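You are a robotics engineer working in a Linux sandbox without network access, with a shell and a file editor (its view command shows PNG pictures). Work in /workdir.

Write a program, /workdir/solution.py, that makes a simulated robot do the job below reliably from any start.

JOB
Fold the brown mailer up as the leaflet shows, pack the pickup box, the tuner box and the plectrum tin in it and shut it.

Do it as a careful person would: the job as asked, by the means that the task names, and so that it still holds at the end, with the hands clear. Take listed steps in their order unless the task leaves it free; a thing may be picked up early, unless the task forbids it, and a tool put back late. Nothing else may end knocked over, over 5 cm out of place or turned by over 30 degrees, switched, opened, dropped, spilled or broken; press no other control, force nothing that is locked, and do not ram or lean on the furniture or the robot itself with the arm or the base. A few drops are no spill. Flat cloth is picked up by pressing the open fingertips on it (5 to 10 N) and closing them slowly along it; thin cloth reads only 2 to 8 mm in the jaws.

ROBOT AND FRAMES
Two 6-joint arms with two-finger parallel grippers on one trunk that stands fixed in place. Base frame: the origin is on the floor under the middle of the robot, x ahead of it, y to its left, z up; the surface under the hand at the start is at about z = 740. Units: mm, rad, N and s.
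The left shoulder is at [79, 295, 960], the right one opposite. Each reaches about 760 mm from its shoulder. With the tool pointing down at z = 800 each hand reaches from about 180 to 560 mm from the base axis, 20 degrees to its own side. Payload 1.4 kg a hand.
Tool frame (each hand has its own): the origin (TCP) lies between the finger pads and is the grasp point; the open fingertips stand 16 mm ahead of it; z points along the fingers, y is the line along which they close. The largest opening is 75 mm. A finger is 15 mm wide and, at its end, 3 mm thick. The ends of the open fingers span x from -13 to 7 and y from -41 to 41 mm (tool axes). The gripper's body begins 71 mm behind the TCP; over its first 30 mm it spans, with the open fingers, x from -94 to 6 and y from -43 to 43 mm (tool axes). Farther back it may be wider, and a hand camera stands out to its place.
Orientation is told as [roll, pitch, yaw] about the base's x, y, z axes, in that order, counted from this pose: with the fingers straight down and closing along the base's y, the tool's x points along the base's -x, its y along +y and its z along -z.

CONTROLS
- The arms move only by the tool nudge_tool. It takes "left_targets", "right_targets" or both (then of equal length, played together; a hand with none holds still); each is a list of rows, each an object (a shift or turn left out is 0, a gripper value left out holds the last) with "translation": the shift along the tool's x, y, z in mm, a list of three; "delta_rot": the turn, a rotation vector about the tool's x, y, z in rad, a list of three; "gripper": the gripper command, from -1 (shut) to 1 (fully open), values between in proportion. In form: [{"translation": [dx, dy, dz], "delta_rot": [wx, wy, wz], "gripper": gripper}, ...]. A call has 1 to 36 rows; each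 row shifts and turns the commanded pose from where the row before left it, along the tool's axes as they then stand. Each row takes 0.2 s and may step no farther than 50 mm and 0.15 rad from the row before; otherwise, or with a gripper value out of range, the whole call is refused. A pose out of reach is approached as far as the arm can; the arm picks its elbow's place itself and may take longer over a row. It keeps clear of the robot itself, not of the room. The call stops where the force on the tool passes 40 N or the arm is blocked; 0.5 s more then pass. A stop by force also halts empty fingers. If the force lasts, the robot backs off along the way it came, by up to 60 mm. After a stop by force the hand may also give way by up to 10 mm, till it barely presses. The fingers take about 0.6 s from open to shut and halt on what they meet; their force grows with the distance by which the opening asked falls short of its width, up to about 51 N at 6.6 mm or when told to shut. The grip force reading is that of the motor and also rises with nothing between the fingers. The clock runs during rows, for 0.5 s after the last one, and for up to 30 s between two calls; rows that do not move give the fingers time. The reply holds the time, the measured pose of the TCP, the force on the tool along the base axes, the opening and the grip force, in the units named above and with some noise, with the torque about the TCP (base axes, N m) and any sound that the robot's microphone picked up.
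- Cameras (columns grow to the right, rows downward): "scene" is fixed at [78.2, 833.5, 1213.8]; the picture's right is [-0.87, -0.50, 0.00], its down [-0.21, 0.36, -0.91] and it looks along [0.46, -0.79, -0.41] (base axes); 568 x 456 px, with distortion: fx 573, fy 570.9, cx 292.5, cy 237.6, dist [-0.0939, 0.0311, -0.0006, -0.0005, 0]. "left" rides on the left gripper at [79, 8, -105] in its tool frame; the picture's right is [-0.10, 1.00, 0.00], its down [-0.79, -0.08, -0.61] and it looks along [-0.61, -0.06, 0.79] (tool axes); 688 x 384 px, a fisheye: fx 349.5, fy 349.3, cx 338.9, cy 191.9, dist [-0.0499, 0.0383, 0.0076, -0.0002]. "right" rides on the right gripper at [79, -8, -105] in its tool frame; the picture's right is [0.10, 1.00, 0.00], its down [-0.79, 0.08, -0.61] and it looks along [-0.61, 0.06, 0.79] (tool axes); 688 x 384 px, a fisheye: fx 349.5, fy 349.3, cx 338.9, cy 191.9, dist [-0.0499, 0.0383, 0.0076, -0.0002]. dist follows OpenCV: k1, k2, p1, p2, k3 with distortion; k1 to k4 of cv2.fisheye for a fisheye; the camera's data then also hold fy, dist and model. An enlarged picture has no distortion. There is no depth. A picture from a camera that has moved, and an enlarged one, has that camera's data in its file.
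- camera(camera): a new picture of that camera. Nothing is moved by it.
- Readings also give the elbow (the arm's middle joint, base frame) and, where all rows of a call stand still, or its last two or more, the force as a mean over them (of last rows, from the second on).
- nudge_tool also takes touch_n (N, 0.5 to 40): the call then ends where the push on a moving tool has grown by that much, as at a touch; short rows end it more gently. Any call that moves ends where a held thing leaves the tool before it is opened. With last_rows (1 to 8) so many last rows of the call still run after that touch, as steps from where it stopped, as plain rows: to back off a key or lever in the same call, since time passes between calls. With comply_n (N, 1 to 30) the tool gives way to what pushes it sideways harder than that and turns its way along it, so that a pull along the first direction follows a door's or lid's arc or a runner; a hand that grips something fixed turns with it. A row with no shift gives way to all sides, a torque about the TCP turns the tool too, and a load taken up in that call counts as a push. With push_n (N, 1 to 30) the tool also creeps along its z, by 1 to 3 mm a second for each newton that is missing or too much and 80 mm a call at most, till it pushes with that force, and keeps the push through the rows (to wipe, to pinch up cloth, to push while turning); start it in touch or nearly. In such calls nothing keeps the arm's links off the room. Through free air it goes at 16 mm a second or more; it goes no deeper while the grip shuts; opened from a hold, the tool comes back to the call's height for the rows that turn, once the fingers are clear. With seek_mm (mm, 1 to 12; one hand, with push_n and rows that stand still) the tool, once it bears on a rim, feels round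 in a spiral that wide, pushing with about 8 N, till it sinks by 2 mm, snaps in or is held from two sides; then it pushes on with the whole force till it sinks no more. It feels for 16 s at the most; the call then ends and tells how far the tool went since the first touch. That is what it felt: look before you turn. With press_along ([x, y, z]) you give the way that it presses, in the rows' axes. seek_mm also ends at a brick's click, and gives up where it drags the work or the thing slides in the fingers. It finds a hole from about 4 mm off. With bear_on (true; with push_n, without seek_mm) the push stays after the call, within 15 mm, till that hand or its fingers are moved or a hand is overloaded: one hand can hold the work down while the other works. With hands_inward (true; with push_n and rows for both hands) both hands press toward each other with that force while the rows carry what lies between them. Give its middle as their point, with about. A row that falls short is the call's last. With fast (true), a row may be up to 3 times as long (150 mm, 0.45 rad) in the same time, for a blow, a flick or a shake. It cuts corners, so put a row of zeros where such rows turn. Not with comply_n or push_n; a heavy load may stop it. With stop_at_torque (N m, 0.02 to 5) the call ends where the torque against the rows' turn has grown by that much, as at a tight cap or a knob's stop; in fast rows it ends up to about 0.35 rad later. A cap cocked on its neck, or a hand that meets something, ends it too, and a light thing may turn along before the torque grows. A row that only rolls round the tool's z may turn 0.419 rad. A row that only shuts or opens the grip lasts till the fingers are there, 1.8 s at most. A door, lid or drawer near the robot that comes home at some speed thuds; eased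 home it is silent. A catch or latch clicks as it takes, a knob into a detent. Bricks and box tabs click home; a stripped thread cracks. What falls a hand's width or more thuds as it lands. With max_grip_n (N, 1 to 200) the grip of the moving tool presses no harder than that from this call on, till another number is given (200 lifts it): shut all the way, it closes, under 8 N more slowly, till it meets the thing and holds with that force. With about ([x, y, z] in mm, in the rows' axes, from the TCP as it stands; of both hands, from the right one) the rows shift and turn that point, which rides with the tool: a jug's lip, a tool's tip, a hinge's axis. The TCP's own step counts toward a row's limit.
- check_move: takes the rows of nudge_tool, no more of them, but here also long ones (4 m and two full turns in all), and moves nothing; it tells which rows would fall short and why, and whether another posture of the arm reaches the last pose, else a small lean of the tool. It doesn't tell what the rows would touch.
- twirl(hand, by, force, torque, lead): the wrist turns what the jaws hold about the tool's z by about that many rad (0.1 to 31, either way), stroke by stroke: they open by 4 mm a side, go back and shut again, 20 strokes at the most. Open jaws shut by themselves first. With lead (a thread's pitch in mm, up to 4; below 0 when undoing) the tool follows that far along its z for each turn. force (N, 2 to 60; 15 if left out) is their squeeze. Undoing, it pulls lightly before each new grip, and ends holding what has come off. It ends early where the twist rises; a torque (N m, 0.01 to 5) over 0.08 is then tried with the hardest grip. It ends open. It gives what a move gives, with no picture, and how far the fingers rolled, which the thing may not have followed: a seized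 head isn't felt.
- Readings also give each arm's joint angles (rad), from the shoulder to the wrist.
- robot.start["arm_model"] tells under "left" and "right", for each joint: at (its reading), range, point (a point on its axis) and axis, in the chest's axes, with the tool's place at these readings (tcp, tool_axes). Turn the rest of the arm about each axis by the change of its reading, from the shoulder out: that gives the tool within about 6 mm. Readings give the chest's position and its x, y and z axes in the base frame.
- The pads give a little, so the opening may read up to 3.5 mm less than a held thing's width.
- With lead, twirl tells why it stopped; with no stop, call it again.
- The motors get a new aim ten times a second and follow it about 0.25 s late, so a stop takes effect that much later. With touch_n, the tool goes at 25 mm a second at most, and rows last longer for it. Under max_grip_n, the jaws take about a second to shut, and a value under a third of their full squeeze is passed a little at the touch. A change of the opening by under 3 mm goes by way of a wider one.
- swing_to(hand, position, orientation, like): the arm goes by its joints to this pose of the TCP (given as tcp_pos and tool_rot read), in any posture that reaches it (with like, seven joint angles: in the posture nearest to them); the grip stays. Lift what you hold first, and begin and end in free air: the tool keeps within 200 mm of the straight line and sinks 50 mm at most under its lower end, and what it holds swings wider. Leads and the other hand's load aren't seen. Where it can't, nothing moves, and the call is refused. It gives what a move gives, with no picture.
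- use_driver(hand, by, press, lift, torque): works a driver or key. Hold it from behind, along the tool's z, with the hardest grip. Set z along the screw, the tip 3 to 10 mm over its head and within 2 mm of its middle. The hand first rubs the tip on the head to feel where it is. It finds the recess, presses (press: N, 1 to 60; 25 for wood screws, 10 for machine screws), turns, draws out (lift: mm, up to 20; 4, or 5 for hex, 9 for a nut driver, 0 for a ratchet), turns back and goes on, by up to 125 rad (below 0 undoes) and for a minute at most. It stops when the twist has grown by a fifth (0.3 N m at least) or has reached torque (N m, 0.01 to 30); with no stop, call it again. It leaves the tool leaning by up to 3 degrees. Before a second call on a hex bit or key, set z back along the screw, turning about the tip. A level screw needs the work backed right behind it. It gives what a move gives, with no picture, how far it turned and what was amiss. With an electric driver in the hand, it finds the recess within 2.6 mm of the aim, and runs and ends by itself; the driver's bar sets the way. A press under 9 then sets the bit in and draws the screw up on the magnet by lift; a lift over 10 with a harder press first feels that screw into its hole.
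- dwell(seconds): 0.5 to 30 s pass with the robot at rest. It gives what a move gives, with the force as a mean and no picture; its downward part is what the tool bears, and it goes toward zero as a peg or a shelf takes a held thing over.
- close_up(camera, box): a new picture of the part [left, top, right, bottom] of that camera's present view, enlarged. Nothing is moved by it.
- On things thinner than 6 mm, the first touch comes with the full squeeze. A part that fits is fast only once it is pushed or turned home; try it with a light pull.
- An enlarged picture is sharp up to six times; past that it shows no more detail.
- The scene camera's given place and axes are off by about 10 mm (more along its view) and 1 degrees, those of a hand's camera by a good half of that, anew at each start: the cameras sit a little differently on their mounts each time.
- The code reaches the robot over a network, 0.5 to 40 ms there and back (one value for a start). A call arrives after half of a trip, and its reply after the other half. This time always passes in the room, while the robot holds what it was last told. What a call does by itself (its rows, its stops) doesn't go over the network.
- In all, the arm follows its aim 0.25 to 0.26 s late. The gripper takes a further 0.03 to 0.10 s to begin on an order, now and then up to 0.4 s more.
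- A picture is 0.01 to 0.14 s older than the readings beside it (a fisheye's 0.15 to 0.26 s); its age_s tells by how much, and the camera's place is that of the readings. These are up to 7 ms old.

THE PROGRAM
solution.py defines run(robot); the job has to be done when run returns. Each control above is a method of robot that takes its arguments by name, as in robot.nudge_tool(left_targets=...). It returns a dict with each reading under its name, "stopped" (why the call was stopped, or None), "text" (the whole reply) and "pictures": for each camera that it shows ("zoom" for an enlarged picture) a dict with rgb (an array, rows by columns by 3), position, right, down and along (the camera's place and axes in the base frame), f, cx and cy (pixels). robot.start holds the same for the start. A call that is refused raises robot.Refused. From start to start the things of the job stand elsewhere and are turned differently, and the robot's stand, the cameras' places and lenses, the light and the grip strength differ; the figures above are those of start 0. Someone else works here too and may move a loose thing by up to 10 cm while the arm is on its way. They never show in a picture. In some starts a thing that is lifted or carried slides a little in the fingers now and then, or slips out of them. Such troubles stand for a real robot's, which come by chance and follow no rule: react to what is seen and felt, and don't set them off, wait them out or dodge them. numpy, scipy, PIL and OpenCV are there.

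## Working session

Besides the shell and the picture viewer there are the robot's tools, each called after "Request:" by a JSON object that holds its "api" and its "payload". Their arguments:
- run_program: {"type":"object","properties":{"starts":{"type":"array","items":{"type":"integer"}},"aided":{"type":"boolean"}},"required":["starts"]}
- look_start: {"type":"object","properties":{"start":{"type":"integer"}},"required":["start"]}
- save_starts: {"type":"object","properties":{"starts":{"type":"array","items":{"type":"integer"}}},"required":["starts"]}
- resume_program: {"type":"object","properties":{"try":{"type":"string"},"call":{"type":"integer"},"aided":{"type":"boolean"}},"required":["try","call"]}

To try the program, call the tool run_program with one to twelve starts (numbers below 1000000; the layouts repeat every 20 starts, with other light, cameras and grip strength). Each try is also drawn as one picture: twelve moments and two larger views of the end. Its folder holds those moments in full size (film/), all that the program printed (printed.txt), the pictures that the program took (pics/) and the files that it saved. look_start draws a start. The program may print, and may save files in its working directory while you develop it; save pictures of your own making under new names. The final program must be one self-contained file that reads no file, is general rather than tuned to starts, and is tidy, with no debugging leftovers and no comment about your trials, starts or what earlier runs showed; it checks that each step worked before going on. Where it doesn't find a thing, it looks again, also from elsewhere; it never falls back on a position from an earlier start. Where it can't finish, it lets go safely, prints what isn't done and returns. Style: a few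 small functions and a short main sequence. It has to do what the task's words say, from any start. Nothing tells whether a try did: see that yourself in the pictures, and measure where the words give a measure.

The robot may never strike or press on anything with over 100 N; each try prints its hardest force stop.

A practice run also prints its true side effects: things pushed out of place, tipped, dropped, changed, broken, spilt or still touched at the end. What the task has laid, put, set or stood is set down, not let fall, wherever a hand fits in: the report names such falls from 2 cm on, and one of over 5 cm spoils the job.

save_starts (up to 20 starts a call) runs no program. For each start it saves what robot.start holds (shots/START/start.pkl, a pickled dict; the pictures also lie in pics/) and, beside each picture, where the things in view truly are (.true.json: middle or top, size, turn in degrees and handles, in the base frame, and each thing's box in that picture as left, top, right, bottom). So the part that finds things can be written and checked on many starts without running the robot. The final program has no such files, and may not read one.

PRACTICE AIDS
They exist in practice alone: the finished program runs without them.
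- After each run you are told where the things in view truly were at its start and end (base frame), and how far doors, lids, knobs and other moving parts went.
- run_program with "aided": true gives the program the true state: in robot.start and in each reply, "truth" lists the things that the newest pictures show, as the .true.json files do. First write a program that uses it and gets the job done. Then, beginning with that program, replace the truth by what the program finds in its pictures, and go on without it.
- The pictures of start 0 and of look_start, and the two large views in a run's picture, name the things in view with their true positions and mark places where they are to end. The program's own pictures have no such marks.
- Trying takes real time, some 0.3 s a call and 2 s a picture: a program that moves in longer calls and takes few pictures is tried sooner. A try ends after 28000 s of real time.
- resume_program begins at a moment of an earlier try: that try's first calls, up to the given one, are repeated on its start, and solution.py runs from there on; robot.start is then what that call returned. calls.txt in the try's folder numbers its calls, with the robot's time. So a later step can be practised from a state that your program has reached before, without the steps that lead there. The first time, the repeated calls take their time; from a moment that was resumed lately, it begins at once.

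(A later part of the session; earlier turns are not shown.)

View /tmp/g.png

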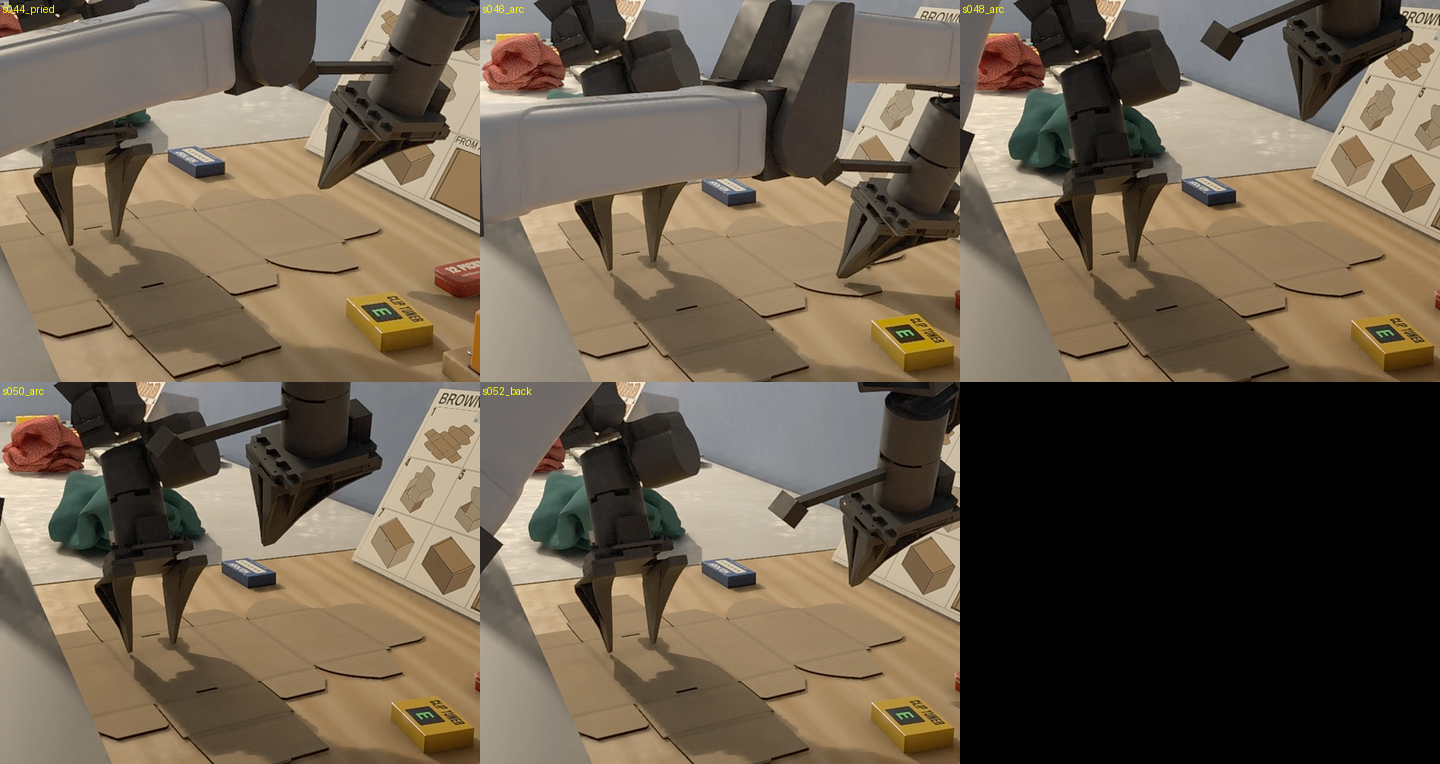

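```bash
cd /workdir && ls -la . src dev runs && cat src/a_geometry.py src/b_arms.py
```

```text
.:
total 68
drwxr-xr-x  9 agent agent  4096 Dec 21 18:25 .
drwxr-xr-x 22 root  root   4096 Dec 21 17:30 ..
drwxr-xr-x  2 agent agent  4096 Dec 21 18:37 __pycache__
drwxr-xr-x  3 agent agent  4096 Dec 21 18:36 dev
drwxr-xr-x  2 agent agent  4096 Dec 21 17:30 pics
drwxr-xr-x 20 agent agent  4096 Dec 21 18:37 runs
drwxr-xr-x 22 agent agent  4096 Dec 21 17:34 shots
-rw-r--r--  1 agent agent 27574 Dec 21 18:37 solution.py
drwxr-xr-x  2 agent agent  4096 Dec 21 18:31 src
drwxr-xr-x  3 agent agent  4096 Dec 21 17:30 start0

dev:
total 176
drwxr-xr-x 3 agent agent  4096 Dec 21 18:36 .
drwxr-xr-x 9 agent agent  4096 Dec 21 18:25 ..
drwxr-xr-x 2 agent agent  4096 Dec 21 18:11 __pycache__
-rw-r--r-- 1 agent agent  3818 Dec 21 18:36 devlib.py
-rw-r--r-- 1 agent agent   585 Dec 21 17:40 e1.py
-rw-r--r-- 1 agent agent  1448 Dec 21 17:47 e2.py
-rw-r--r-- 1 agent agent  1318 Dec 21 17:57 e3.py
-rw-r--r-- 1 agent agent  1195 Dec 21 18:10 e4.py
-rw-r--r-- 1 agent agent   739 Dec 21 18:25 e5.py
-rw-r--r-- 1 agent agent   779 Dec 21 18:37 e6.py
-rw-r--r-- 1 agent agent  1830 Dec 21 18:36 fake.py
-rw-r--r-- 1 agent agent  2088 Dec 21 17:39 kin.py
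-rwxr-xr-x 1 agent agent   234 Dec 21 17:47 last.sh
-rw-r--r-- 1 agent agent 73884 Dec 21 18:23 lay.pkl
-rw-r--r-- 1 agent agent  1783 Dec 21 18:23 lay.py
-rw-r--r-- 1 agent agent  6076 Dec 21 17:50 lib0.py
-rwxr-xr-x 1 agent agent   117 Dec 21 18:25 mk.sh
-rw-r--r-- 1 agent agent   657 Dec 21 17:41 sheet.py
-rw-r--r-- 1 agent agent  1070 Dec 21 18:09 t1.py
-rw-r--r-- 1 agent agent   887 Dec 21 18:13 t2.py
-rw-r--r-- 1 agent agent  1968 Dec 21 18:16 t3.py
-rw-r--r-- 1 agent agent   844 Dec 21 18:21 t4.py
-rw-r--r-- 1 agent agent  1697 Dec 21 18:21 t5.py
-rw-r--r-- 1 agent agent  5234 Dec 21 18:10 vis.py

runs:
total 80
drwxr-xr-x 20 agent agent 4096 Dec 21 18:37 .
drwxr-xr-x  9 agent agent 4096 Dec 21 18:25 ..
drwxr-xr-x  4 agent agent 4096 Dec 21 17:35 002_start0
drwxr-xr-x  4 agent agent 4096 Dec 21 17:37 003_start0
drwxr-xr-x  4 agent agent 4096 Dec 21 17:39 004_start0
drwxr-xr-x  4 agent agent 4096 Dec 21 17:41 005_start0
drwxr-xr-x  4 agent agent 4096 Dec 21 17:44 006_start4
drwxr-xr-x  4 agent agent 4096 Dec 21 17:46 007_start4
drwxr-xr-x  4 agent agent 4096 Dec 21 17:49 008_start4
drwxr-xr-x  4 agent agent 4096 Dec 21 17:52 009_start4
drwxr-xr-x  4 agent agent 4096 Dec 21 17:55 010_start4
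drwxr-xr-x  4 agent agent 4096 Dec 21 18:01 011_start4
drwxr-xr-x  4 agent agent 4096 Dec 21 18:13 012_start24
drwxr-xr-x  4 agent agent 4096 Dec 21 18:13 012_start4
drwxr-xr-x  4 agent agent 4096 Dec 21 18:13 012_start44
drwxr-xr-x  4 agent agent 4096 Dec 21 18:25 013_start4
drwxr-xr-x  4 agent agent 4096 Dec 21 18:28 014_start4
drwxr-xr-x  4 agent agent 4096 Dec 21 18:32 015_start4
drwxr-xr-x  3 agent agent 4096 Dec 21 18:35 016_start4
drwxr-xr-x  4 agent agent 4096 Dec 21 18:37 017_start4

src:
total 36
drwxr-xr-x 2 agent agent 4096 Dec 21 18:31 .
drwxr-xr-x 9 agent agent 4096 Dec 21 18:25 ..
-rw-r--r-- 1 agent agent 2335 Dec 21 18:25 a_geometry.py
-rw-r--r-- 1 agent agent 7514 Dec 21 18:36 b_arms.py
-rw-r--r-- 1 agent agent 2721 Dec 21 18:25 c_views.py
-rw-r--r-- 1 agent agent 7906 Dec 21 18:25 d_blank.py
-rw-r--r-- 1 agent agent 2501 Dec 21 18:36 e_fold.py
"""Fold a roll-end mailer, pack three things in it and shut it.

Lengths are in mm and angles in degrees, but for the joints (rad).
Box axes: u toward the lid, v to the left, w up, from the table under the middle of the floor.
"""
import cv2
import numpy as np
from scipy.optimize import least_squares
from scipy.spatial.transform import Rotation

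TABLE = 740.0
LEFT, RIGHT = 1, -1
NAME = {LEFT: 'left', RIGHT: 'right'}
TIP = np.array([0, 0, 16.0])


class Failed(Exception):
    """A step could not be done."""


# ---------------------------------------------------------------- geometry

def vec(*values):
    return np.array(values, float)


def unit(v):
    return np.asarray(v, float) / np.linalg.norm(v)


def rotation(rotvec):
    return cv2.Rodrigues(np.asarray(rotvec, float))[0]


def rotvec(R):
    return Rotation.from_matrix(R).as_rotvec()


def turn(axis, degrees):
    return rotation(unit(axis) * np.radians(degrees))


def frame(R=np.eye(3), p=(0, 0, 0)):
    T = np.eye(4)
    T[:3, :3], T[:3, 3] = R, p
    return T


def offset(x):
    """The small move with shift x[:3] and rotation vector x[3:]."""
    return frame(rotation(x[3:6]), x[:3])


def hinge(point, axis, degrees):
    R = turn(axis, degrees)
    return frame(R, point - R @ point)


def apply(T, points):
    return np.asarray(points, float) @ T[:3, :3].T + T[:3, 3]


def inverse(T):
    return frame(T[:3, :3].T, -T[:3, :3].T @ T[:3, 3])


def on_table(x, y, yaw):
    return frame(turn((0, 0, 1), yaw), (x, y, TABLE))


def pointing(fingers, camera):
    """Tool axes with the fingers along the first direction and the camera toward the second."""
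    z = unit(fingers)
    x = unit(camera - z * np.dot(camera, z))
    return np.stack([x, np.cross(z, x), z], 1)


def tool(place, R, point=TIP):
    """The tool pose that brings a point of the tool to a place."""
    return frame(R, place - R @ point)


def blend(A, B, share):
    R = A[:3, :3] @ rotation(share * rotvec(A[:3, :3].T @ B[:3, :3]))
    return frame(R, A[:3, 3] + share * (B[:3, 3] - A[:3, 3]))


def gap(A, B):
    """Distance and angle (rad) between two poses."""
    return np.linalg.norm(A[:3, 3] - B[:3, 3]), np.linalg.norm(rotvec(A[:3, :3].T @ B[:3, :3]))


def cos(degrees):
    return np.cos(np.radians(degrees))


def sin(degrees):
    return np.sin(np.radians(degrees))


# ---------------------------------------------------------------- arms

class Arm:
    """One arm: its model, its errors (joint offsets, base, camera mount) and its present aim."""
    JOINTS = [0, 1, 3, 4, 5, 6]
    STIFFNESS = vec(80, 80, 80, 10, 10, 10) * 1000
    SPREAD = np.r_[[.012] * 3, [.04] * 3, [10] * 3, [.005] * 3, [5] * 3, [.009] * 3]

    def __init__(self, side, start):
        self.side, self.name = side, NAME[side]
        model, chest = start['arm_model'][self.name], vec(*start['chest position'])
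        self.at, limits, points, axes = (np.array(model[k])[self.JOINTS] for k in ('at', 'range', 'point', 'axis'))
        self.range = (limits + [.045, -.045]).T
        self.points, self.axes = points + chest, axes / np.linalg.norm(axes, axis=1)[:, None]
        self.home = frame(Rotation.from_matrix(np.array(model['tool_axes']).T).as_matrix(), model['tcp'] + chest)
        self.errors = np.zeros(18)
        self.read(start)
        self.opening = self.width
        self.relax()

    def relax(self):
        self.aim = self.sent = self.joints
        self.push = np.zeros(3)

    def chain(self, joints):
        """The tool pose as the robot reckons it, and the joints' points and axes."""
        R, t, points, axes = np.eye(3), np.zeros(3), [], []
        for point, axis, angle in zip(self.points, self.axes, joints - self.at):
            points.append(R @ point + t)
            axes.append(R @ axis)
            R = R @ rotation(axis * angle)
            t = points[-1] - R @ point
        return frame(R, t) @ self.home, np.array(points), np.array(axes)

    def solve(self, T, joints):
        """The joint angles near the given ones for a reckoned pose, and the miss that is left."""
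        for _ in range(40):
            now, points, axes = self.chain(joints)
            miss = np.r_[T[:3, 3] - now[:3, 3], 150 * rotvec(T[:3, :3] @ now[:3, :3].T)]
            if np.linalg.norm(miss) < .02:
                break
            J = np.vstack([np.cross(axes, now[:3, 3] - points).T, 150 * axes.T])
            step = np.linalg.solve(J.T @ J + (4 + np.linalg.norm(miss) * 5) * np.eye(6), J.T @ miss)
            joints = np.clip(joints + step * min(1, .4 / abs(step).max()), *self.range)
        return joints, np.linalg.norm(miss)

    def base(self, errors):
        shoulder = frame(p=self.points[0])
        return shoulder @ offset(errors[6:12]) @ inverse(shoulder)

    def true_pose(self, joints, errors=None):
        errors = self.errors if errors is None else errors
        return self.base(errors) @ self.chain(joints + errors[:6])[0]

    def true_camera(self, joints, given, errors=None):
        errors = self.errors if errors is None else errors
        mount = frame(p=(79, 0, -105))
        in_tool = mount @ offset(errors[12:]) @ inverse(mount) @ inverse(self.chain(joints)[0]) @ given
        return self.true_pose(joints, errors) @ in_tool

    def joints_for(self, T, near=None):
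        near = self.aim if near is None else near
        joints, miss = self.solve(inverse(self.base(self.errors)) @ T, near + self.errors[:6])
        return joints - self.errors[:6], miss

    def reaches(self, *poses):
        joints = self.at
        for T in poses:
            joints, miss = self.joints_for(T, joints)
            if miss > 1 or joints[2] < .55:
                return False
        return True

    def read(self, reply):
        R = Rotation.from_euler('xyz', reply[self.name + '_tool_rot']).as_matrix() * [-1, 1, -1]
        rough = np.array(reply[self.name + '_joint angles'])[self.JOINTS]
        self.joints = self.solve(frame(R, reply[self.name + '_tcp_pos']), rough)[0]
        self.width = reply[self.name + '_grip_width']
        self.force = vec(*reply[self.name + '_ft_force'])

    @property
    def pose(self):
        return self.true_pose(self.joints)

    @property
    def goal(self):
        return self.true_pose(self.aim)

    def head_for(self, T, push):
        """Aim at a true pose; gives the joint angles to ask for so that the fingertips push with a force there."""
        self.aim, miss = self.joints_for(T)
        if miss > 2 or self.aim[2] < .5: far(self.name, T[:3, 3], miss, self.aim)
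        self.push = push
        pose, points, axes = self.chain(self.aim)
        give = np.cross(axes, apply(pose, TIP) - points) @ push / self.STIFFNESS
        return np.clip(self.aim + give, *self.range)

    def row(self, joints, opening):
        step = inverse(self.chain(self.sent)[0]) @ self.chain(joints)[0]
        self.sent, self.opening = joints, opening
        return {'translation': step[:3, 3].tolist(), 'delta_rot': rotvec(step[:3, :3]).tolist(),
                'gripper': float(np.clip(opening / 37.5 - 1, -1, 1))}


class Rig:
    """Both arms and the cameras, in true coordinates."""

    def __init__(self, robot):
        self.robot = robot
        self.arms = {side: Arm(side, robot.start) for side in NAME}
        self.reply = robot.start

    def __getitem__(self, side):
        return self.arms[side]

    def take(self, reply):
        self.reply = reply
        for arm in self.arms.values():
            arm.read(reply)

    def move(self, paths, step=40, rest=0, **options):
        """Play paths {side: [waypoint, ...]} together; False if stopped.

        A waypoint is a pose, an opening, a force to push with, or a tuple of these; what it leaves out stays.
        """
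        rows = {side: [] for side in paths}
        for k in range(max(map(len, paths.values()))):
            legs = {self[side]: self.leg(self[side], path[k] if k < len(path) else ()) for side, path in paths.items()}
            count = max(self.steps(a[0], b[0], step, np.linalg.norm(a[1] - b[1]) * 2) for a, b in legs.values())
            for share in np.arange(1, count + 1) / count:
                wanted = {arm: arm.head_for(blend(a[0], b[0], share), a[1] + share * (b[1] - a[1]))
                          for arm, (a, b) in legs.items()}
                parts = max(self.steps(arm.chain(arm.sent)[0], arm.chain(q)[0], 44) for arm, q in wanted.items())
                for arm, (a, b) in legs.items():
                    for joints in np.linspace(arm.sent, wanted[arm], parts + 1)[1:]:
                        rows[arm.side].append(arm.row(joints, a[2] + share * (b[2] - a[2])))
        for side in rows:
            rows[side] += [{'translation': [0, 0, 0]}] * rest
        for k in range(0, len(rows[side]), 36):
            targets = {NAME[side] + '_targets': rows[side][k:k + 36] for side in rows}
            self.take(self.robot.nudge_tool(**targets, **options))
            if self.reply['stopped'] or 'out of reach' in self.reply['text']:
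                for side in rows:
                    self[side].relax()
                return False
        return True

    @staticmethod
    def steps(A, B, step, more=0):
        distance, angle = gap(A, B)
        return max(1, int(np.ceil(max((distance + more) / step, angle * 320 / min(step * 2.5, max(step, 40))))))

    @staticmethod
    def leg(arm, waypoint):
        before = [arm.goal, arm.push, arm.opening]
        after = list(before)
        for part in waypoint if isinstance(waypoint, tuple) else (waypoint,):
            after[2 - np.ndim(part)] = part
        return before, after

    def go(self, side, *path, **options):
        return self.move({side: path}, **options)

    def look(self, side):
        """A picture from a hand's camera."""
        return View(self.robot.camera(camera=NAME[side])['pictures'][NAME[side]], self[side])
```

```bash
cd /workdir && cat src/c_views.py src/d_blank.py src/e_fold.py dev/devlib.py dev/e6.py dev/mk.sh dev/fake.py dev/last.sh
```

```text
# ---------------------------------------------------------------- pictures

class View:
    """A picture with its camera's pose and its colour maps."""

    def __init__(self, picture, arm=None):
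        self.picture, self.arm = picture, arm
        axes = np.stack([picture[k] for k in ('right', 'down', 'along')], 1)
        self.pose = self.given = frame(Rotation.from_matrix(axes).as_matrix(), picture['position'])
        if arm:
            self.joints = arm.joints
            self.pose = arm.true_camera(self.joints, self.given)
        log = np.log(cv2.GaussianBlur(picture['rgb'].astype('f4') + 4, (0, 0), .8))
        self.warmth = (log[..., 0] + log[..., 1]) / 2 - log[..., 2]
        self.redness = log[..., 0] - log[..., 1]
        self.light = log.mean(2)

    def pixels(self, points, pose=None):
        p = self.picture
        x, y, z = np.moveaxis(apply(inverse(self.pose if pose is None else pose), points), -1, 0)
        k = p.get('dist')
        if p.get('model') == 'fisheye':
            r = np.hypot(x, y) + 1e-9
            t = np.minimum(np.arctan2(r, z), 1.4)
            scale = t * np.polyval([k[3], k[2], k[1], k[0], 1], t * t) / r
            x, y = x * scale, y * scale
        else:
            x, y = np.clip([x, y] / np.maximum(z, 1e-3), -2, 2)
            if p.get('model') == 'radial':
                r = x * x + y * y
                scale = np.polyval([k[4], k[1], k[0], 1], r)
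                x, y = (x * scale + 2 * k[2] * x * y + k[3] * (r + 2 * x * x),
                        y * scale + 2 * k[3] * x * y + k[2] * (r + 2 * y * y))
        return np.stack([p['cx'] + p['f'] * x, p['cy'] + p.get('fy', p['f']) * y], -1)

    def sample(self, image, points, pose=None):
        """An image's values where the points show; NaN outside it."""
        px = self.pixels(points, pose).astype('f4')
        values = cv2.remap(image, px.reshape(len(px), -1, 2), None, cv2.INTER_LINEAR, borderValue=np.nan)
        return values.reshape(px.shape[:-1])

    def browns(self):
        """Warmth and light where card or wood shows, NaN elsewhere."""
        ground = grid(np.arange(230, 520, 4), np.arange(-200, 240, 4), TABLE)
        warmth, redness = self.sample(self.warmth, ground), self.sample(self.redness, ground)
        brown = warmth > np.nanpercentile(warmth, 85) - .35
        mask = (abs(self.warmth - np.median(warmth[brown]) - .04) < .22) & (abs(self.redness - np.median(redness[brown])) < .12)
        mask = cv2.erode(mask.astype('u1'), np.ones((5, 5))) > 0
        return [np.where(mask, image, np.nan).astype('f4') for image in (self.warmth, self.light)]


def grid(xs, ys, z):
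    return np.stack(np.meshgrid(xs, ys, z, indexing='ij'), -1)[:, :, 0].astype(float)


# ---------------------------------------------------------------- the flat blank

OUTLINE = [(-119, 12), (-119, 85), (-117, 87), (-115.5, 109), (-101, 132), (-58.5, 132), (-54.5, 128), (-52.5, 133),
           (-52.5, 156), (-48.3, 157), (-45.5, 229), (45.5, 229), (48.3, 157), (52.5, 156), (52.5, 133), (54.5, 128),
           (58.5, 132), (101, 132), (115.5, 109), (117, 87), (123, 80), (127.5, 97), (140.5, 115), (163, 135.5),
           (191, 135.5), (211, 77.5), (218.9, 77.5), (221, 72.3), (263, 72.3), (275, 66), (280.5, 55), (280.5, 0)]
CREASES = [((-51.5, 0), (-51.5, 80)), ((51.5, 0), (51.5, 80)), ((119.3, 0), (119.3, 72)), ((218.9, 0), (218.9, 68)),
           ((-48, 88), (-16, 88)), ((48, 88), (16, 88)), ((60, 85), (112, 85)), ((-60, 85), (-112, 85)),
           ((128, 77.1), (205, 77.1))]
STEP_FILTER = vec(-1, -1, -1, -1, -1, -.5, 0, .5, 1, 1, 1, 1, 1) / 5.5
LINE_FILTER = vec(1, 1, .6, 0, -.6, -1.2, -1.6, -1.2, -.6, 0, .6, 1, 1) / 5.2


def along(segments, spacing=6):
    """Points spread along segments of the blank's left half and of its mirror image, and their normals."""
    points, normals = [], []
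    for a, b in np.array(list(segments), float):
        count = int(np.linalg.norm(b - a) // spacing)
        for k in range(count):
            points.append([*a + (b - a) * (k + .5) / count, 3])
            normals.append(np.cross((0, 0, 1), [*unit(b - a), 0]))
    return [np.vstack([half, np.multiply(half, [1, -1, 1])]) for half in (points, normals)]


EDGE_POINTS, EDGE_NORMALS = along(zip(OUTLINE, OUTLINE[1:]))
CREASE_POINTS, CREASE_NORMALS = along(CREASES)


def search_blank(view):
    """Likely places (x, y, yaw) of the flat blank, best first: its outline is less warm than the wood."""
    xs, ys = np.arange(-150, 900, 4), np.arange(-520, 540, 4)
    top = view.sample(view.browns()[0], grid(xs, ys, TABLE + 3))
    slopes = [cv2.GaussianBlur(np.nan_to_num(np.clip(g, -.03, .03)), (0, 0), 1.3) for g in np.gradient(top)]
    found = []
    for yaw in range(-51, 52, 3):
        R = turn((0, 0, 1), yaw)
        cells = np.round(EDGE_POINTS @ R.T / 4).astype(int)
        score = sum(n[0] * slopes[0][82 + i:166 + i, 76 + j:188 + j] + n[1] * slopes[1][82 + i:166 + i, 76 + j:188 + j]
                    for (i, j, _), n in zip(cells, EDGE_NORMALS @ R.T))
        i, j = np.unravel_index(score.argmax(), score.shape)
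        found.append((score[i, j], xs[82 + i], ys[76 + j], yaw))
    return [place[1:] for place in sorted(found, reverse=True)[:3]]


def fit_blank(view, box, reaches=(16, 12, 8, 5, 3, 3)):
    """The camera's pose in the box's axes, from the blank's edges and creases, and how many points agree."""
    warmth, light = view.browns()
    points, normals = np.vstack([EDGE_POINTS, CREASE_POINTS]), np.vstack([EDGE_NORMALS, CREASE_NORMALS])
    tangents, is_edge = np.cross((0, 0, 1), normals), np.arange(len(points)) < len(EDGE_POINTS)
    guess, x = inverse(box) @ view.pose, np.zeros(6)
    for reach in reaches:
        pose, across = guess @ offset(x), np.arange(-reach - 3, reach + 3.1, .5)
        strips = (points[:, None, None] + normals[:, None, None] * across[:, None, None]
                  + tangents[:, None, None] * vec(-2, 0, 2)[:, None])
        windows = [np.lib.stride_tricks.sliding_window_view(view.sample(image, strips, pose).mean(2), 13, 1)
                   for image in (warmth, light)]
        shifts, good = peaks(np.where(is_edge[:, None], windows[0] @ STEP_FILTER, windows[1] @ LINE_FILTER), .015)
        if good.sum() < 30:
            return pose, 0
        seen = (points + normals * (shifts / 2 - reach)[:, None])[good]
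        px = view.pixels(seen, pose)
        way = (view.pixels(seen + tangents[good], pose) - px)[:, ::-1] * [-1, 1]
        way /= np.linalg.norm(way, axis=1)[:, None]
        fit = least_squares(lambda x: np.r_[((view.pixels(points[good], guess @ offset(x)) - px) * way).sum(1),
                                            x / vec(40, 40, 40, .15, .15, .15)],
                            x, loss='cauchy', f_scale=reach / 5, x_scale=vec(1, 1, 1, .003, .003, .003))
        x = fit.x
    return guess @ offset(x), int((abs(fit.fun[:-6]) < 1).sum())


def peaks(responses, least):
    """Where each row peaks, between its samples, and whether that peak can be trusted."""
    rows, filled = np.arange(len(responses)), np.nan_to_num(responses)
    best = filled.argmax(1)
    k = np.clip(best, 1, filled.shape[1] - 2)
    before, top, after = filled[rows, k - 1], filled[rows, k], filled[rows, k + 1]
    good = (np.isfinite(responses).mean(1) > .7) & (top > least) & (k == best)
    return k + (before - after) / np.minimum(before + after - 2 * top, -1e-6) / 2, good


def flat_place(T):
    return vec(*T[:2, 3], np.degrees(np.arctan2(T[1, 0], T[0, 0])))


def sight_blank(view, guess=None):
    """The camera's pose in the box's axes, or None if the flat blank is not made out."""
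    pose, agreeing = fit_blank(view, guess) if guess is not None else (None, 0)
    if agreeing < 170:
        pose, agreeing = max((fit_blank(view, on_table(*place)) for place in search_blank(view)), key=lambda f: f[1])
    note('sight', agreeing)
    return pose if agreeing >= 170 else None


def adjust(rig, sights, box):
    """Fit both arms' errors and the blank's place to all sights; gives the blank's frame and each sight's miss."""
    def misses(x):
        errors, box = {LEFT: x[:18], RIGHT: x[18:36]}, on_table(*x[36:])
        moves = [inverse(box @ seen) @ view.arm.true_camera(view.joints, view.given, errors[view.arm.side])
                 for view, seen in sights]
        return np.array([np.r_[apply(T, (0, 0, 200)) - (0, 0, 200), 150 * rotvec(T[:3, :3])] for T in moves]) * 2

    spread = np.tile(Arm.SPREAD, 2)
    x = np.r_[rig[LEFT].errors, rig[RIGHT].errors, flat_place(box)]
    x = least_squares(lambda x: np.r_[misses(x).ravel(), x[:36] / spread], x, loss='soft_l1', f_scale=2,
                      x_scale=np.r_[spread, 10, 10, 2], ftol=1e-4).x
    rig[LEFT].errors, rig[RIGHT].errors = x[:18], x[18:36]
    return on_table(*x[36:]), np.linalg.norm(misses(x), axis=1) / 2


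def parked(side):
    return frame(pointing((0, 0, -1), (-1, 0, 0)), (300, 300 * side, 985)), 75


def survey_poses(side, box):
    """Varied poses from which a hand's camera sees the middle of the blank."""
    target = apply(box, (40, 0, 0))
    for ahead, inward, roll, distance in ((0, 5, 0, 200), (-12, 10, -35, 150), (-5, 40, 0, 170), (25, 30, 30, 170),
                                          (20, 35, 90, 170), (0, 5, 70, 130), (30, -5, 10, 130)):
        R = turn((1, 0, 0), -side * inward) @ turn((0, 1, 0), -ahead) @ turn((0, 0, 1), -side * roll) @ parked(side)[0][:3, :3]
        T = tool(target, R, vec(15, 0, 0) + distance * vec(-.25, 0, .97))
        T[:3, 3] = np.maximum(T[:3, 3], (285, -np.inf, TABLE + 85))
        yield T


def calibrate(rig):
    """Look at the flat blank from many sides, learn the arms' errors from it and give its frame."""
    rig.move({side: [parked(side)] for side in NAME})
    sights, box = [], None
    for side in NAME:
        overview = frame(pointing((0, -.1 * side, -1), (-1, 0, 0)), (340, 70 * side, 965))
        rig.go(side, overview, rest=1)
        view = rig.look(side)
        seen = sight_blank(view)
        if seen is not None:
            sights.append((view, seen))
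            box = adjust(rig, sights, view.pose @ inverse(seen))[0]
        for T in survey_poses(side, box):
            if rig[side].reaches(T) and rig.go(side, T, rest=1):
                view = rig.look(side)
                seen = sight_blank(view, box)
                if seen is not None:
                    sights.append((view, seen))
        box, misses = adjust(rig, sights, box)
        note('cal', flat_place(box), misses, np.degrees(rig[side].errors[:6]), rig[side].errors[6:9], rig[side].errors[12:15])
        rig.go(side, parked(side))
    return box


# ---------------------------------------------------------------- folding

CARD = 3.0
DOWN, FREE = vec(0, 0, -1), np.zeros(3)


def leaning(side, inward=0, ahead=0, camera=(-1, 0, 0)):
    """Tool axes (box axes) for a hand on one side, its fingers slanting inward and toward the lid."""
    return pointing(vec(np.tan(np.radians(ahead)), -side * np.tan(np.radians(inward)), -1), vec(*camera) * (1, side, 1))


def lowest_tip(R, opening):
    """The corner of the fingertips that is nearest to the table."""
    corners = vec(*[(x, y * (opening / 2 + 2), 16) for x in (-7, 3) for y in (-1, 1)])
    heights = corners @ R[2]
    return corners[heights < heights.min() + .5].mean(0)


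def arc(pivot, axis, start, angles):
    """Where a point gets to as it turns about a hinge."""
    return [apply(hinge(vec(*pivot), axis, angle), start) for angle in angles]


def hold_down(rig, side, box, place, R, opening, force=15):
    """Press the fingertips on the card, so that the other hand can work on it."""
    tip = lowest_tip(R, opening)
    above, near, touching = (box @ tool(vec(*place, w), R, tip) for w in (110, 12, CARD - 1))
    rig.go(side, (above, opening), near)
    rig.go(side, touching, force * DOWN, step=10, tag='hold')


def let_up(rig, side, height=110):
    rig.go(side, FREE, frame(p=(0, 0, 8)) @ rig[side].goal, step=10)
    rig.go(side, frame(p=(0, 0, height)) @ rig[side].goal)


def pry(rig, side, box, edge, outward, path, R, opening=25, bite=4):
    """Lift a flat panel by the friction of one fingertip, pushed against its edge."""
    tip, edge, outward = lowest_tip(R, opening), vec(*edge, 0), vec(*outward, 0)
    inward = -box[:3, :3] @ outward

    def at(place):
        return box @ tool(place, R, tip)

    start = edge + 9 * outward
    rig.go(side, (at(start + (0, 0, 60)), opening), at(start + (0, 0, 10)), tag='above')
    rig.go(side, (at(start), 2.5 * DOWN), (at(edge), 2.5 * DOWN + inward), 2.5 * DOWN + bite * inward, step=5, tag='bite')
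    rig.go(side, bite * inward - DOWN, *map(at, path), step=10, tag='pried')


def drag(rig, side, box, target):
    """Slide the box that a hand holds down to another place."""
    move, firm = target @ inverse(box), rig[side].push
    way = unit((move @ rig[side].goal - rig[side].goal)[:3, 3])
    rig.go(side, 5 * DOWN, 5 * DOWN + 2.5 * way, move @ rig[side].goal, 5 * DOWN, step=15, tag='drag')
    rig.go(side, (frame(p=(*(rig[side].pose - rig[side].goal)[:2, 3], 0)) @ rig[side].goal, firm), step=15, tag='firm')


# ---------------------------------------------------------------- DEV
import pickle, builtins, os
from PIL import Image
np.set_printoptions(precision=1,suppress=True,linewidth=200)
_LOG=open('log.txt','w')
def note(*a): builtins.print(*[f'{x:.1f}' if isinstance(x,float) else x for x in a],file=_LOG,flush=True)
TR={}; S={}; FAR=[]
def far(*a): FAR.append(a)
def short(k): return ''.join(w[0] for w in k.split())
def tr(r):
    T={t['name'].replace('brown mailer ',''):t for t in r.get('truth',[])}; TR.update(T)
    out=[]
    for k,t in T.items():
        if 'now' in t and abs(t['now']-S.get(('ang',k),0))>1.5: S['ang',k]=t['now']; out.append(f"{short(k)}={t['now']:.0f}")
        if k in('brown mailer','pickup box','tuner box','plectrum tin'):
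            s=f"{short(k)}@{t['centre'][0]:.0f},{t['centre'][1]:.0f},{t['centre'][2]:.0f},{t['yaw']+90:.0f},{t['tilt']}"
            if s!=S.get(('pos',k)): S['pos',k]=s; out.append(s)
    return ' '.join(out)
class Spy:
    def __init__(s,robot): s._r=robot; s.start=robot.start; s.Refused=robot.Refused; s.n=0
    def __getattr__(s,k):
        def f(**kw):
            r=s.last=getattr(s._r,k)(**kw); s.n+=1; return r
        return f
_move=Rig.move
def move(s,paths,tag='',**k):
    ok=_move(s,paths,**k); r=s.reply; f=lambda a:','.join(f'{x:.0f}' for x in a); B=S.get('box',np.eye(4))
    t=tr(r); snd=[l for l in r['text'].split('\n') if 'sound' in l or 'heard' in l]
    if tag or t or not ok or snd:
        note(f'[{s.robot.n}]{tag}',*[f"{NAME[h][0]}:{f(apply(inverse(B)@s[h].pose,TIP))} e{f(B[:3,:3].T@(s[h].pose-s[h].goal)[:3,3])} F{f(B[:3,:3].T@s[h].force)} w{s[h].width:.0f}" for h in paths],*snd,t)
    if FAR: note('   FAR',len(FAR),*max(FAR,key=lambda a:a[2])); FAR.clear()
    if not ok: note('   STOP',r['stopped'],[l for l in r['text'].split('\n') if not l.startswith(('left_','right_','chest','time_s')) and 'joints allow' not in l])
    S['hist'][s.robot.n]=dict(arms={h:(a.errors,a.aim,a.opening,a.sent,a.push) for h,a in s.arms.items()},S={k:v for k,v in S.items() if k!='hist'},TR=dict(TR),t=r['time_s'])
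    pickle.dump(S['hist'],open('hist.pkl','wb'))
    return ok
Rig.move=move
def begin(robot,run=None):
    rig=Rig(Spy(robot)); S['hist']={}
    if run:
        H=pickle.load(open(f'/workdir/runs/{run}/hist.pkl','rb')); n=max(k for k in H if H[k]['t']<=robot.start['time_s']+.3); h=H[n]
        for sd,a in rig.arms.items(): v=h['arms'][sd]; a.errors,a.aim,a.opening,a.sent,a.push=v if len(v)>3 else (*v,v[1],np.zeros(3))
        S.update(h['S']); TR.update(h['TR']); rig.robot.n=n; S['hist']={k:v for k,v in H.items() if k<=n}; note('resumed',n)
    else:
        S['scene']=robot.start['pictures']['scene']; tr(robot.start)
        S['box']=calibrate(rig); t=TR.get('brown mailer')
        if t: S['W']=S['box']@inverse(on_table(*t['centre'][:2],t['yaw']+90))
        rig.go(LEFT,75,tag='calibrated')
    return rig
def truebox():
    t=TR['brown mailer']; S['box']=S['W']@on_table(*t['centre'][:2],t['yaw']+90); return S['box']
def shot(rig,name,X=(0,0,50),half=170):
    if S.get('fake'): return
    v=View(S['scene']); X=apply(S['box'],X); c=v.pixels(X); h=half*v.picture['f']/apply(inverse(v.pose),X)[2]; H,W=v.light.shape
    r=rig.robot.close_up(camera='scene',box=[int(x) for x in(max(0,c[0]-h*1.25),max(0,c[1]-h),min(W,c[0]+h*1.25),min(H,c[1]+h))])
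    im=r['pictures']['zoom']['rgb']; im=np.clip((im/255.)**.8*255*1.15,0,255).astype('u1')
    Image.fromarray(im).save(f's{rig.robot.n:03d}_{name}.png'); t=tr(r)
    if t: note(f'[{rig.robot.n}]pic {name}',t)
    return View(r['pictures']['zoom'])
def hand(rig,side,name):
    if S.get('fake'): return
    v=rig.look(side); Image.fromarray(v.picture['rgb']).save(f's{rig.robot.n:03d}_{name}.png'); t=tr(rig.robot.last)
    if t: note(f'[{rig.robot.n}]pic {name}',t)
    return v
def run(robot):
    rig=begin(robot,'014_start4'); B=S['box']; s=RIGHT
    hold_down(rig,-s,B,(-20,-s*45),leaning(-s,25,0,(0,1,0)),45)
    drag(rig,-s,B,B@frame(p=(-60,0,0))); B=truebox() if not S.get('fake') else B@frame(p=(-60,0,0))
    R=leaning(s,22,0)
    pry(rig,s,B,(213,s*88),(1,0),arc((51.5,0,1.5),(0,-1,0),(213,s*88,0),(4,10,18,26)),R,0)
    shot(rig,'pried',(120,0,60),200)
    tip=vec(4,0,16); R2=leaning(s,25,15)
    for a in ((30,45),(60,75),(90,100)):
        rig.go(s,*[(B@tool(p,R2,tip),FREE) for p in arc((51.5,0,1.5),(0,-1,0),(195,s*86,-8),a)],step=20,tag=f'arc{a}')
        shot(rig,'arc',(60,0,100),200)
    rig.go(s,*[B@tool(p,R2,tip) for p in arc((51.5,0,1.5),(0,-1,0),(195,s*86,-8),(85,70,55,40))],step=20,tag=f'back')
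    shot(rig,'back',(60,0,100),200)
#!/bin/bash
cd /workdir; cat src/[a-y]_*.py dev/devlib.py dev/$1.py > solution.py; python3 -m py_compile solution.py
"""fake.py run call : dry run of solution.py with perfect arms from a resumed state"""
import sys,pickle,os,numpy as np
run,call=sys.argv[1],int(sys.argv[2]); os.makedirs('/tmp/fk',exist_ok=True); os.chdir('/tmp/fk')
G={}; exec(compile(open('/workdir/solution.py').read(),'solution.py','exec'),G)
H=pickle.load(open(f'/workdir/runs/{run}/hist.pkl','rb')); h=H[call]
st=pickle.load(open(f"/workdir/shots/{int(run.split('start')[1])%20}/start.pkl",'rb'))
class Fake:
    Refused=ValueError
    def __init__(s):
        s.arms={sd:G['Arm'](sd,st) for sd in(1,-1)}; s.t=h['t']
        for sd,a in s.arms.items(): v=h['arms'][sd]; a.joints=v[3] if len(v)>3 else v[1]; a.width=v[2]
        s.start={**st,**s.reply()}
    def reply(s):
        r={'stopped':None,'text':'','time_s':s.t}
        for a in s.arms.values():
            T=a.chain(a.joints)[0]; n=a.name; q=np.zeros(7); q[a.JOINTS]=a.joints
            r.update({n+'_tcp_pos':T[:3,3],n+'_tool_rot':G['Rotation'].from_matrix(T[:3,:3]*[-1,1,-1]).as_euler('xyz'),n+'_joint angles':q,n+'_grip_width':a.width,n+'_ft_force':[0,0,0],n+'_grasp_force':0})
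        return r
    def dwell(s,seconds): return s.reply()
    def nudge_tool(s,**k):
        for a in s.arms.values():
            for row in k.get(a.name+'_targets',[]):
                t,w=np.array(row['translation']),np.array(row.get('delta_rot',[0,0,0]))
                assert np.linalg.norm(t)<=50 and np.linalg.norm(w)<=.15,row
                a.joints=a.solve(a.chain(a.joints)[0]@G['offset'](np.r_[t,w]),a.joints)[0]
                if 'gripper' in row: a.width=(row['gripper']+1)*37.5
        s.t+=1; return s.reply()
G['S']['fake']=1
try: G['run'](Fake())
finally:
    L=open('log.txt').read().split('\n')
    for i,l in enumerate(L):
        if 'FAR' in l: print(L[i-1][:50],l)
    print('dry run done',L[-2][:30])
#!/bin/bash
# last.sh cols width glob [n-th last]
cd /workdir; d=$(ls -d runs/*|sort -V|tail -${4:-1}|head -1); echo $d; cat $d/log.txt 2>/dev/null| cut -c1-200|tail -${TAIL:-200}; python3 dev/sheet.py /tmp/g.png $1 $2 $(ls -v $d/$3)
```

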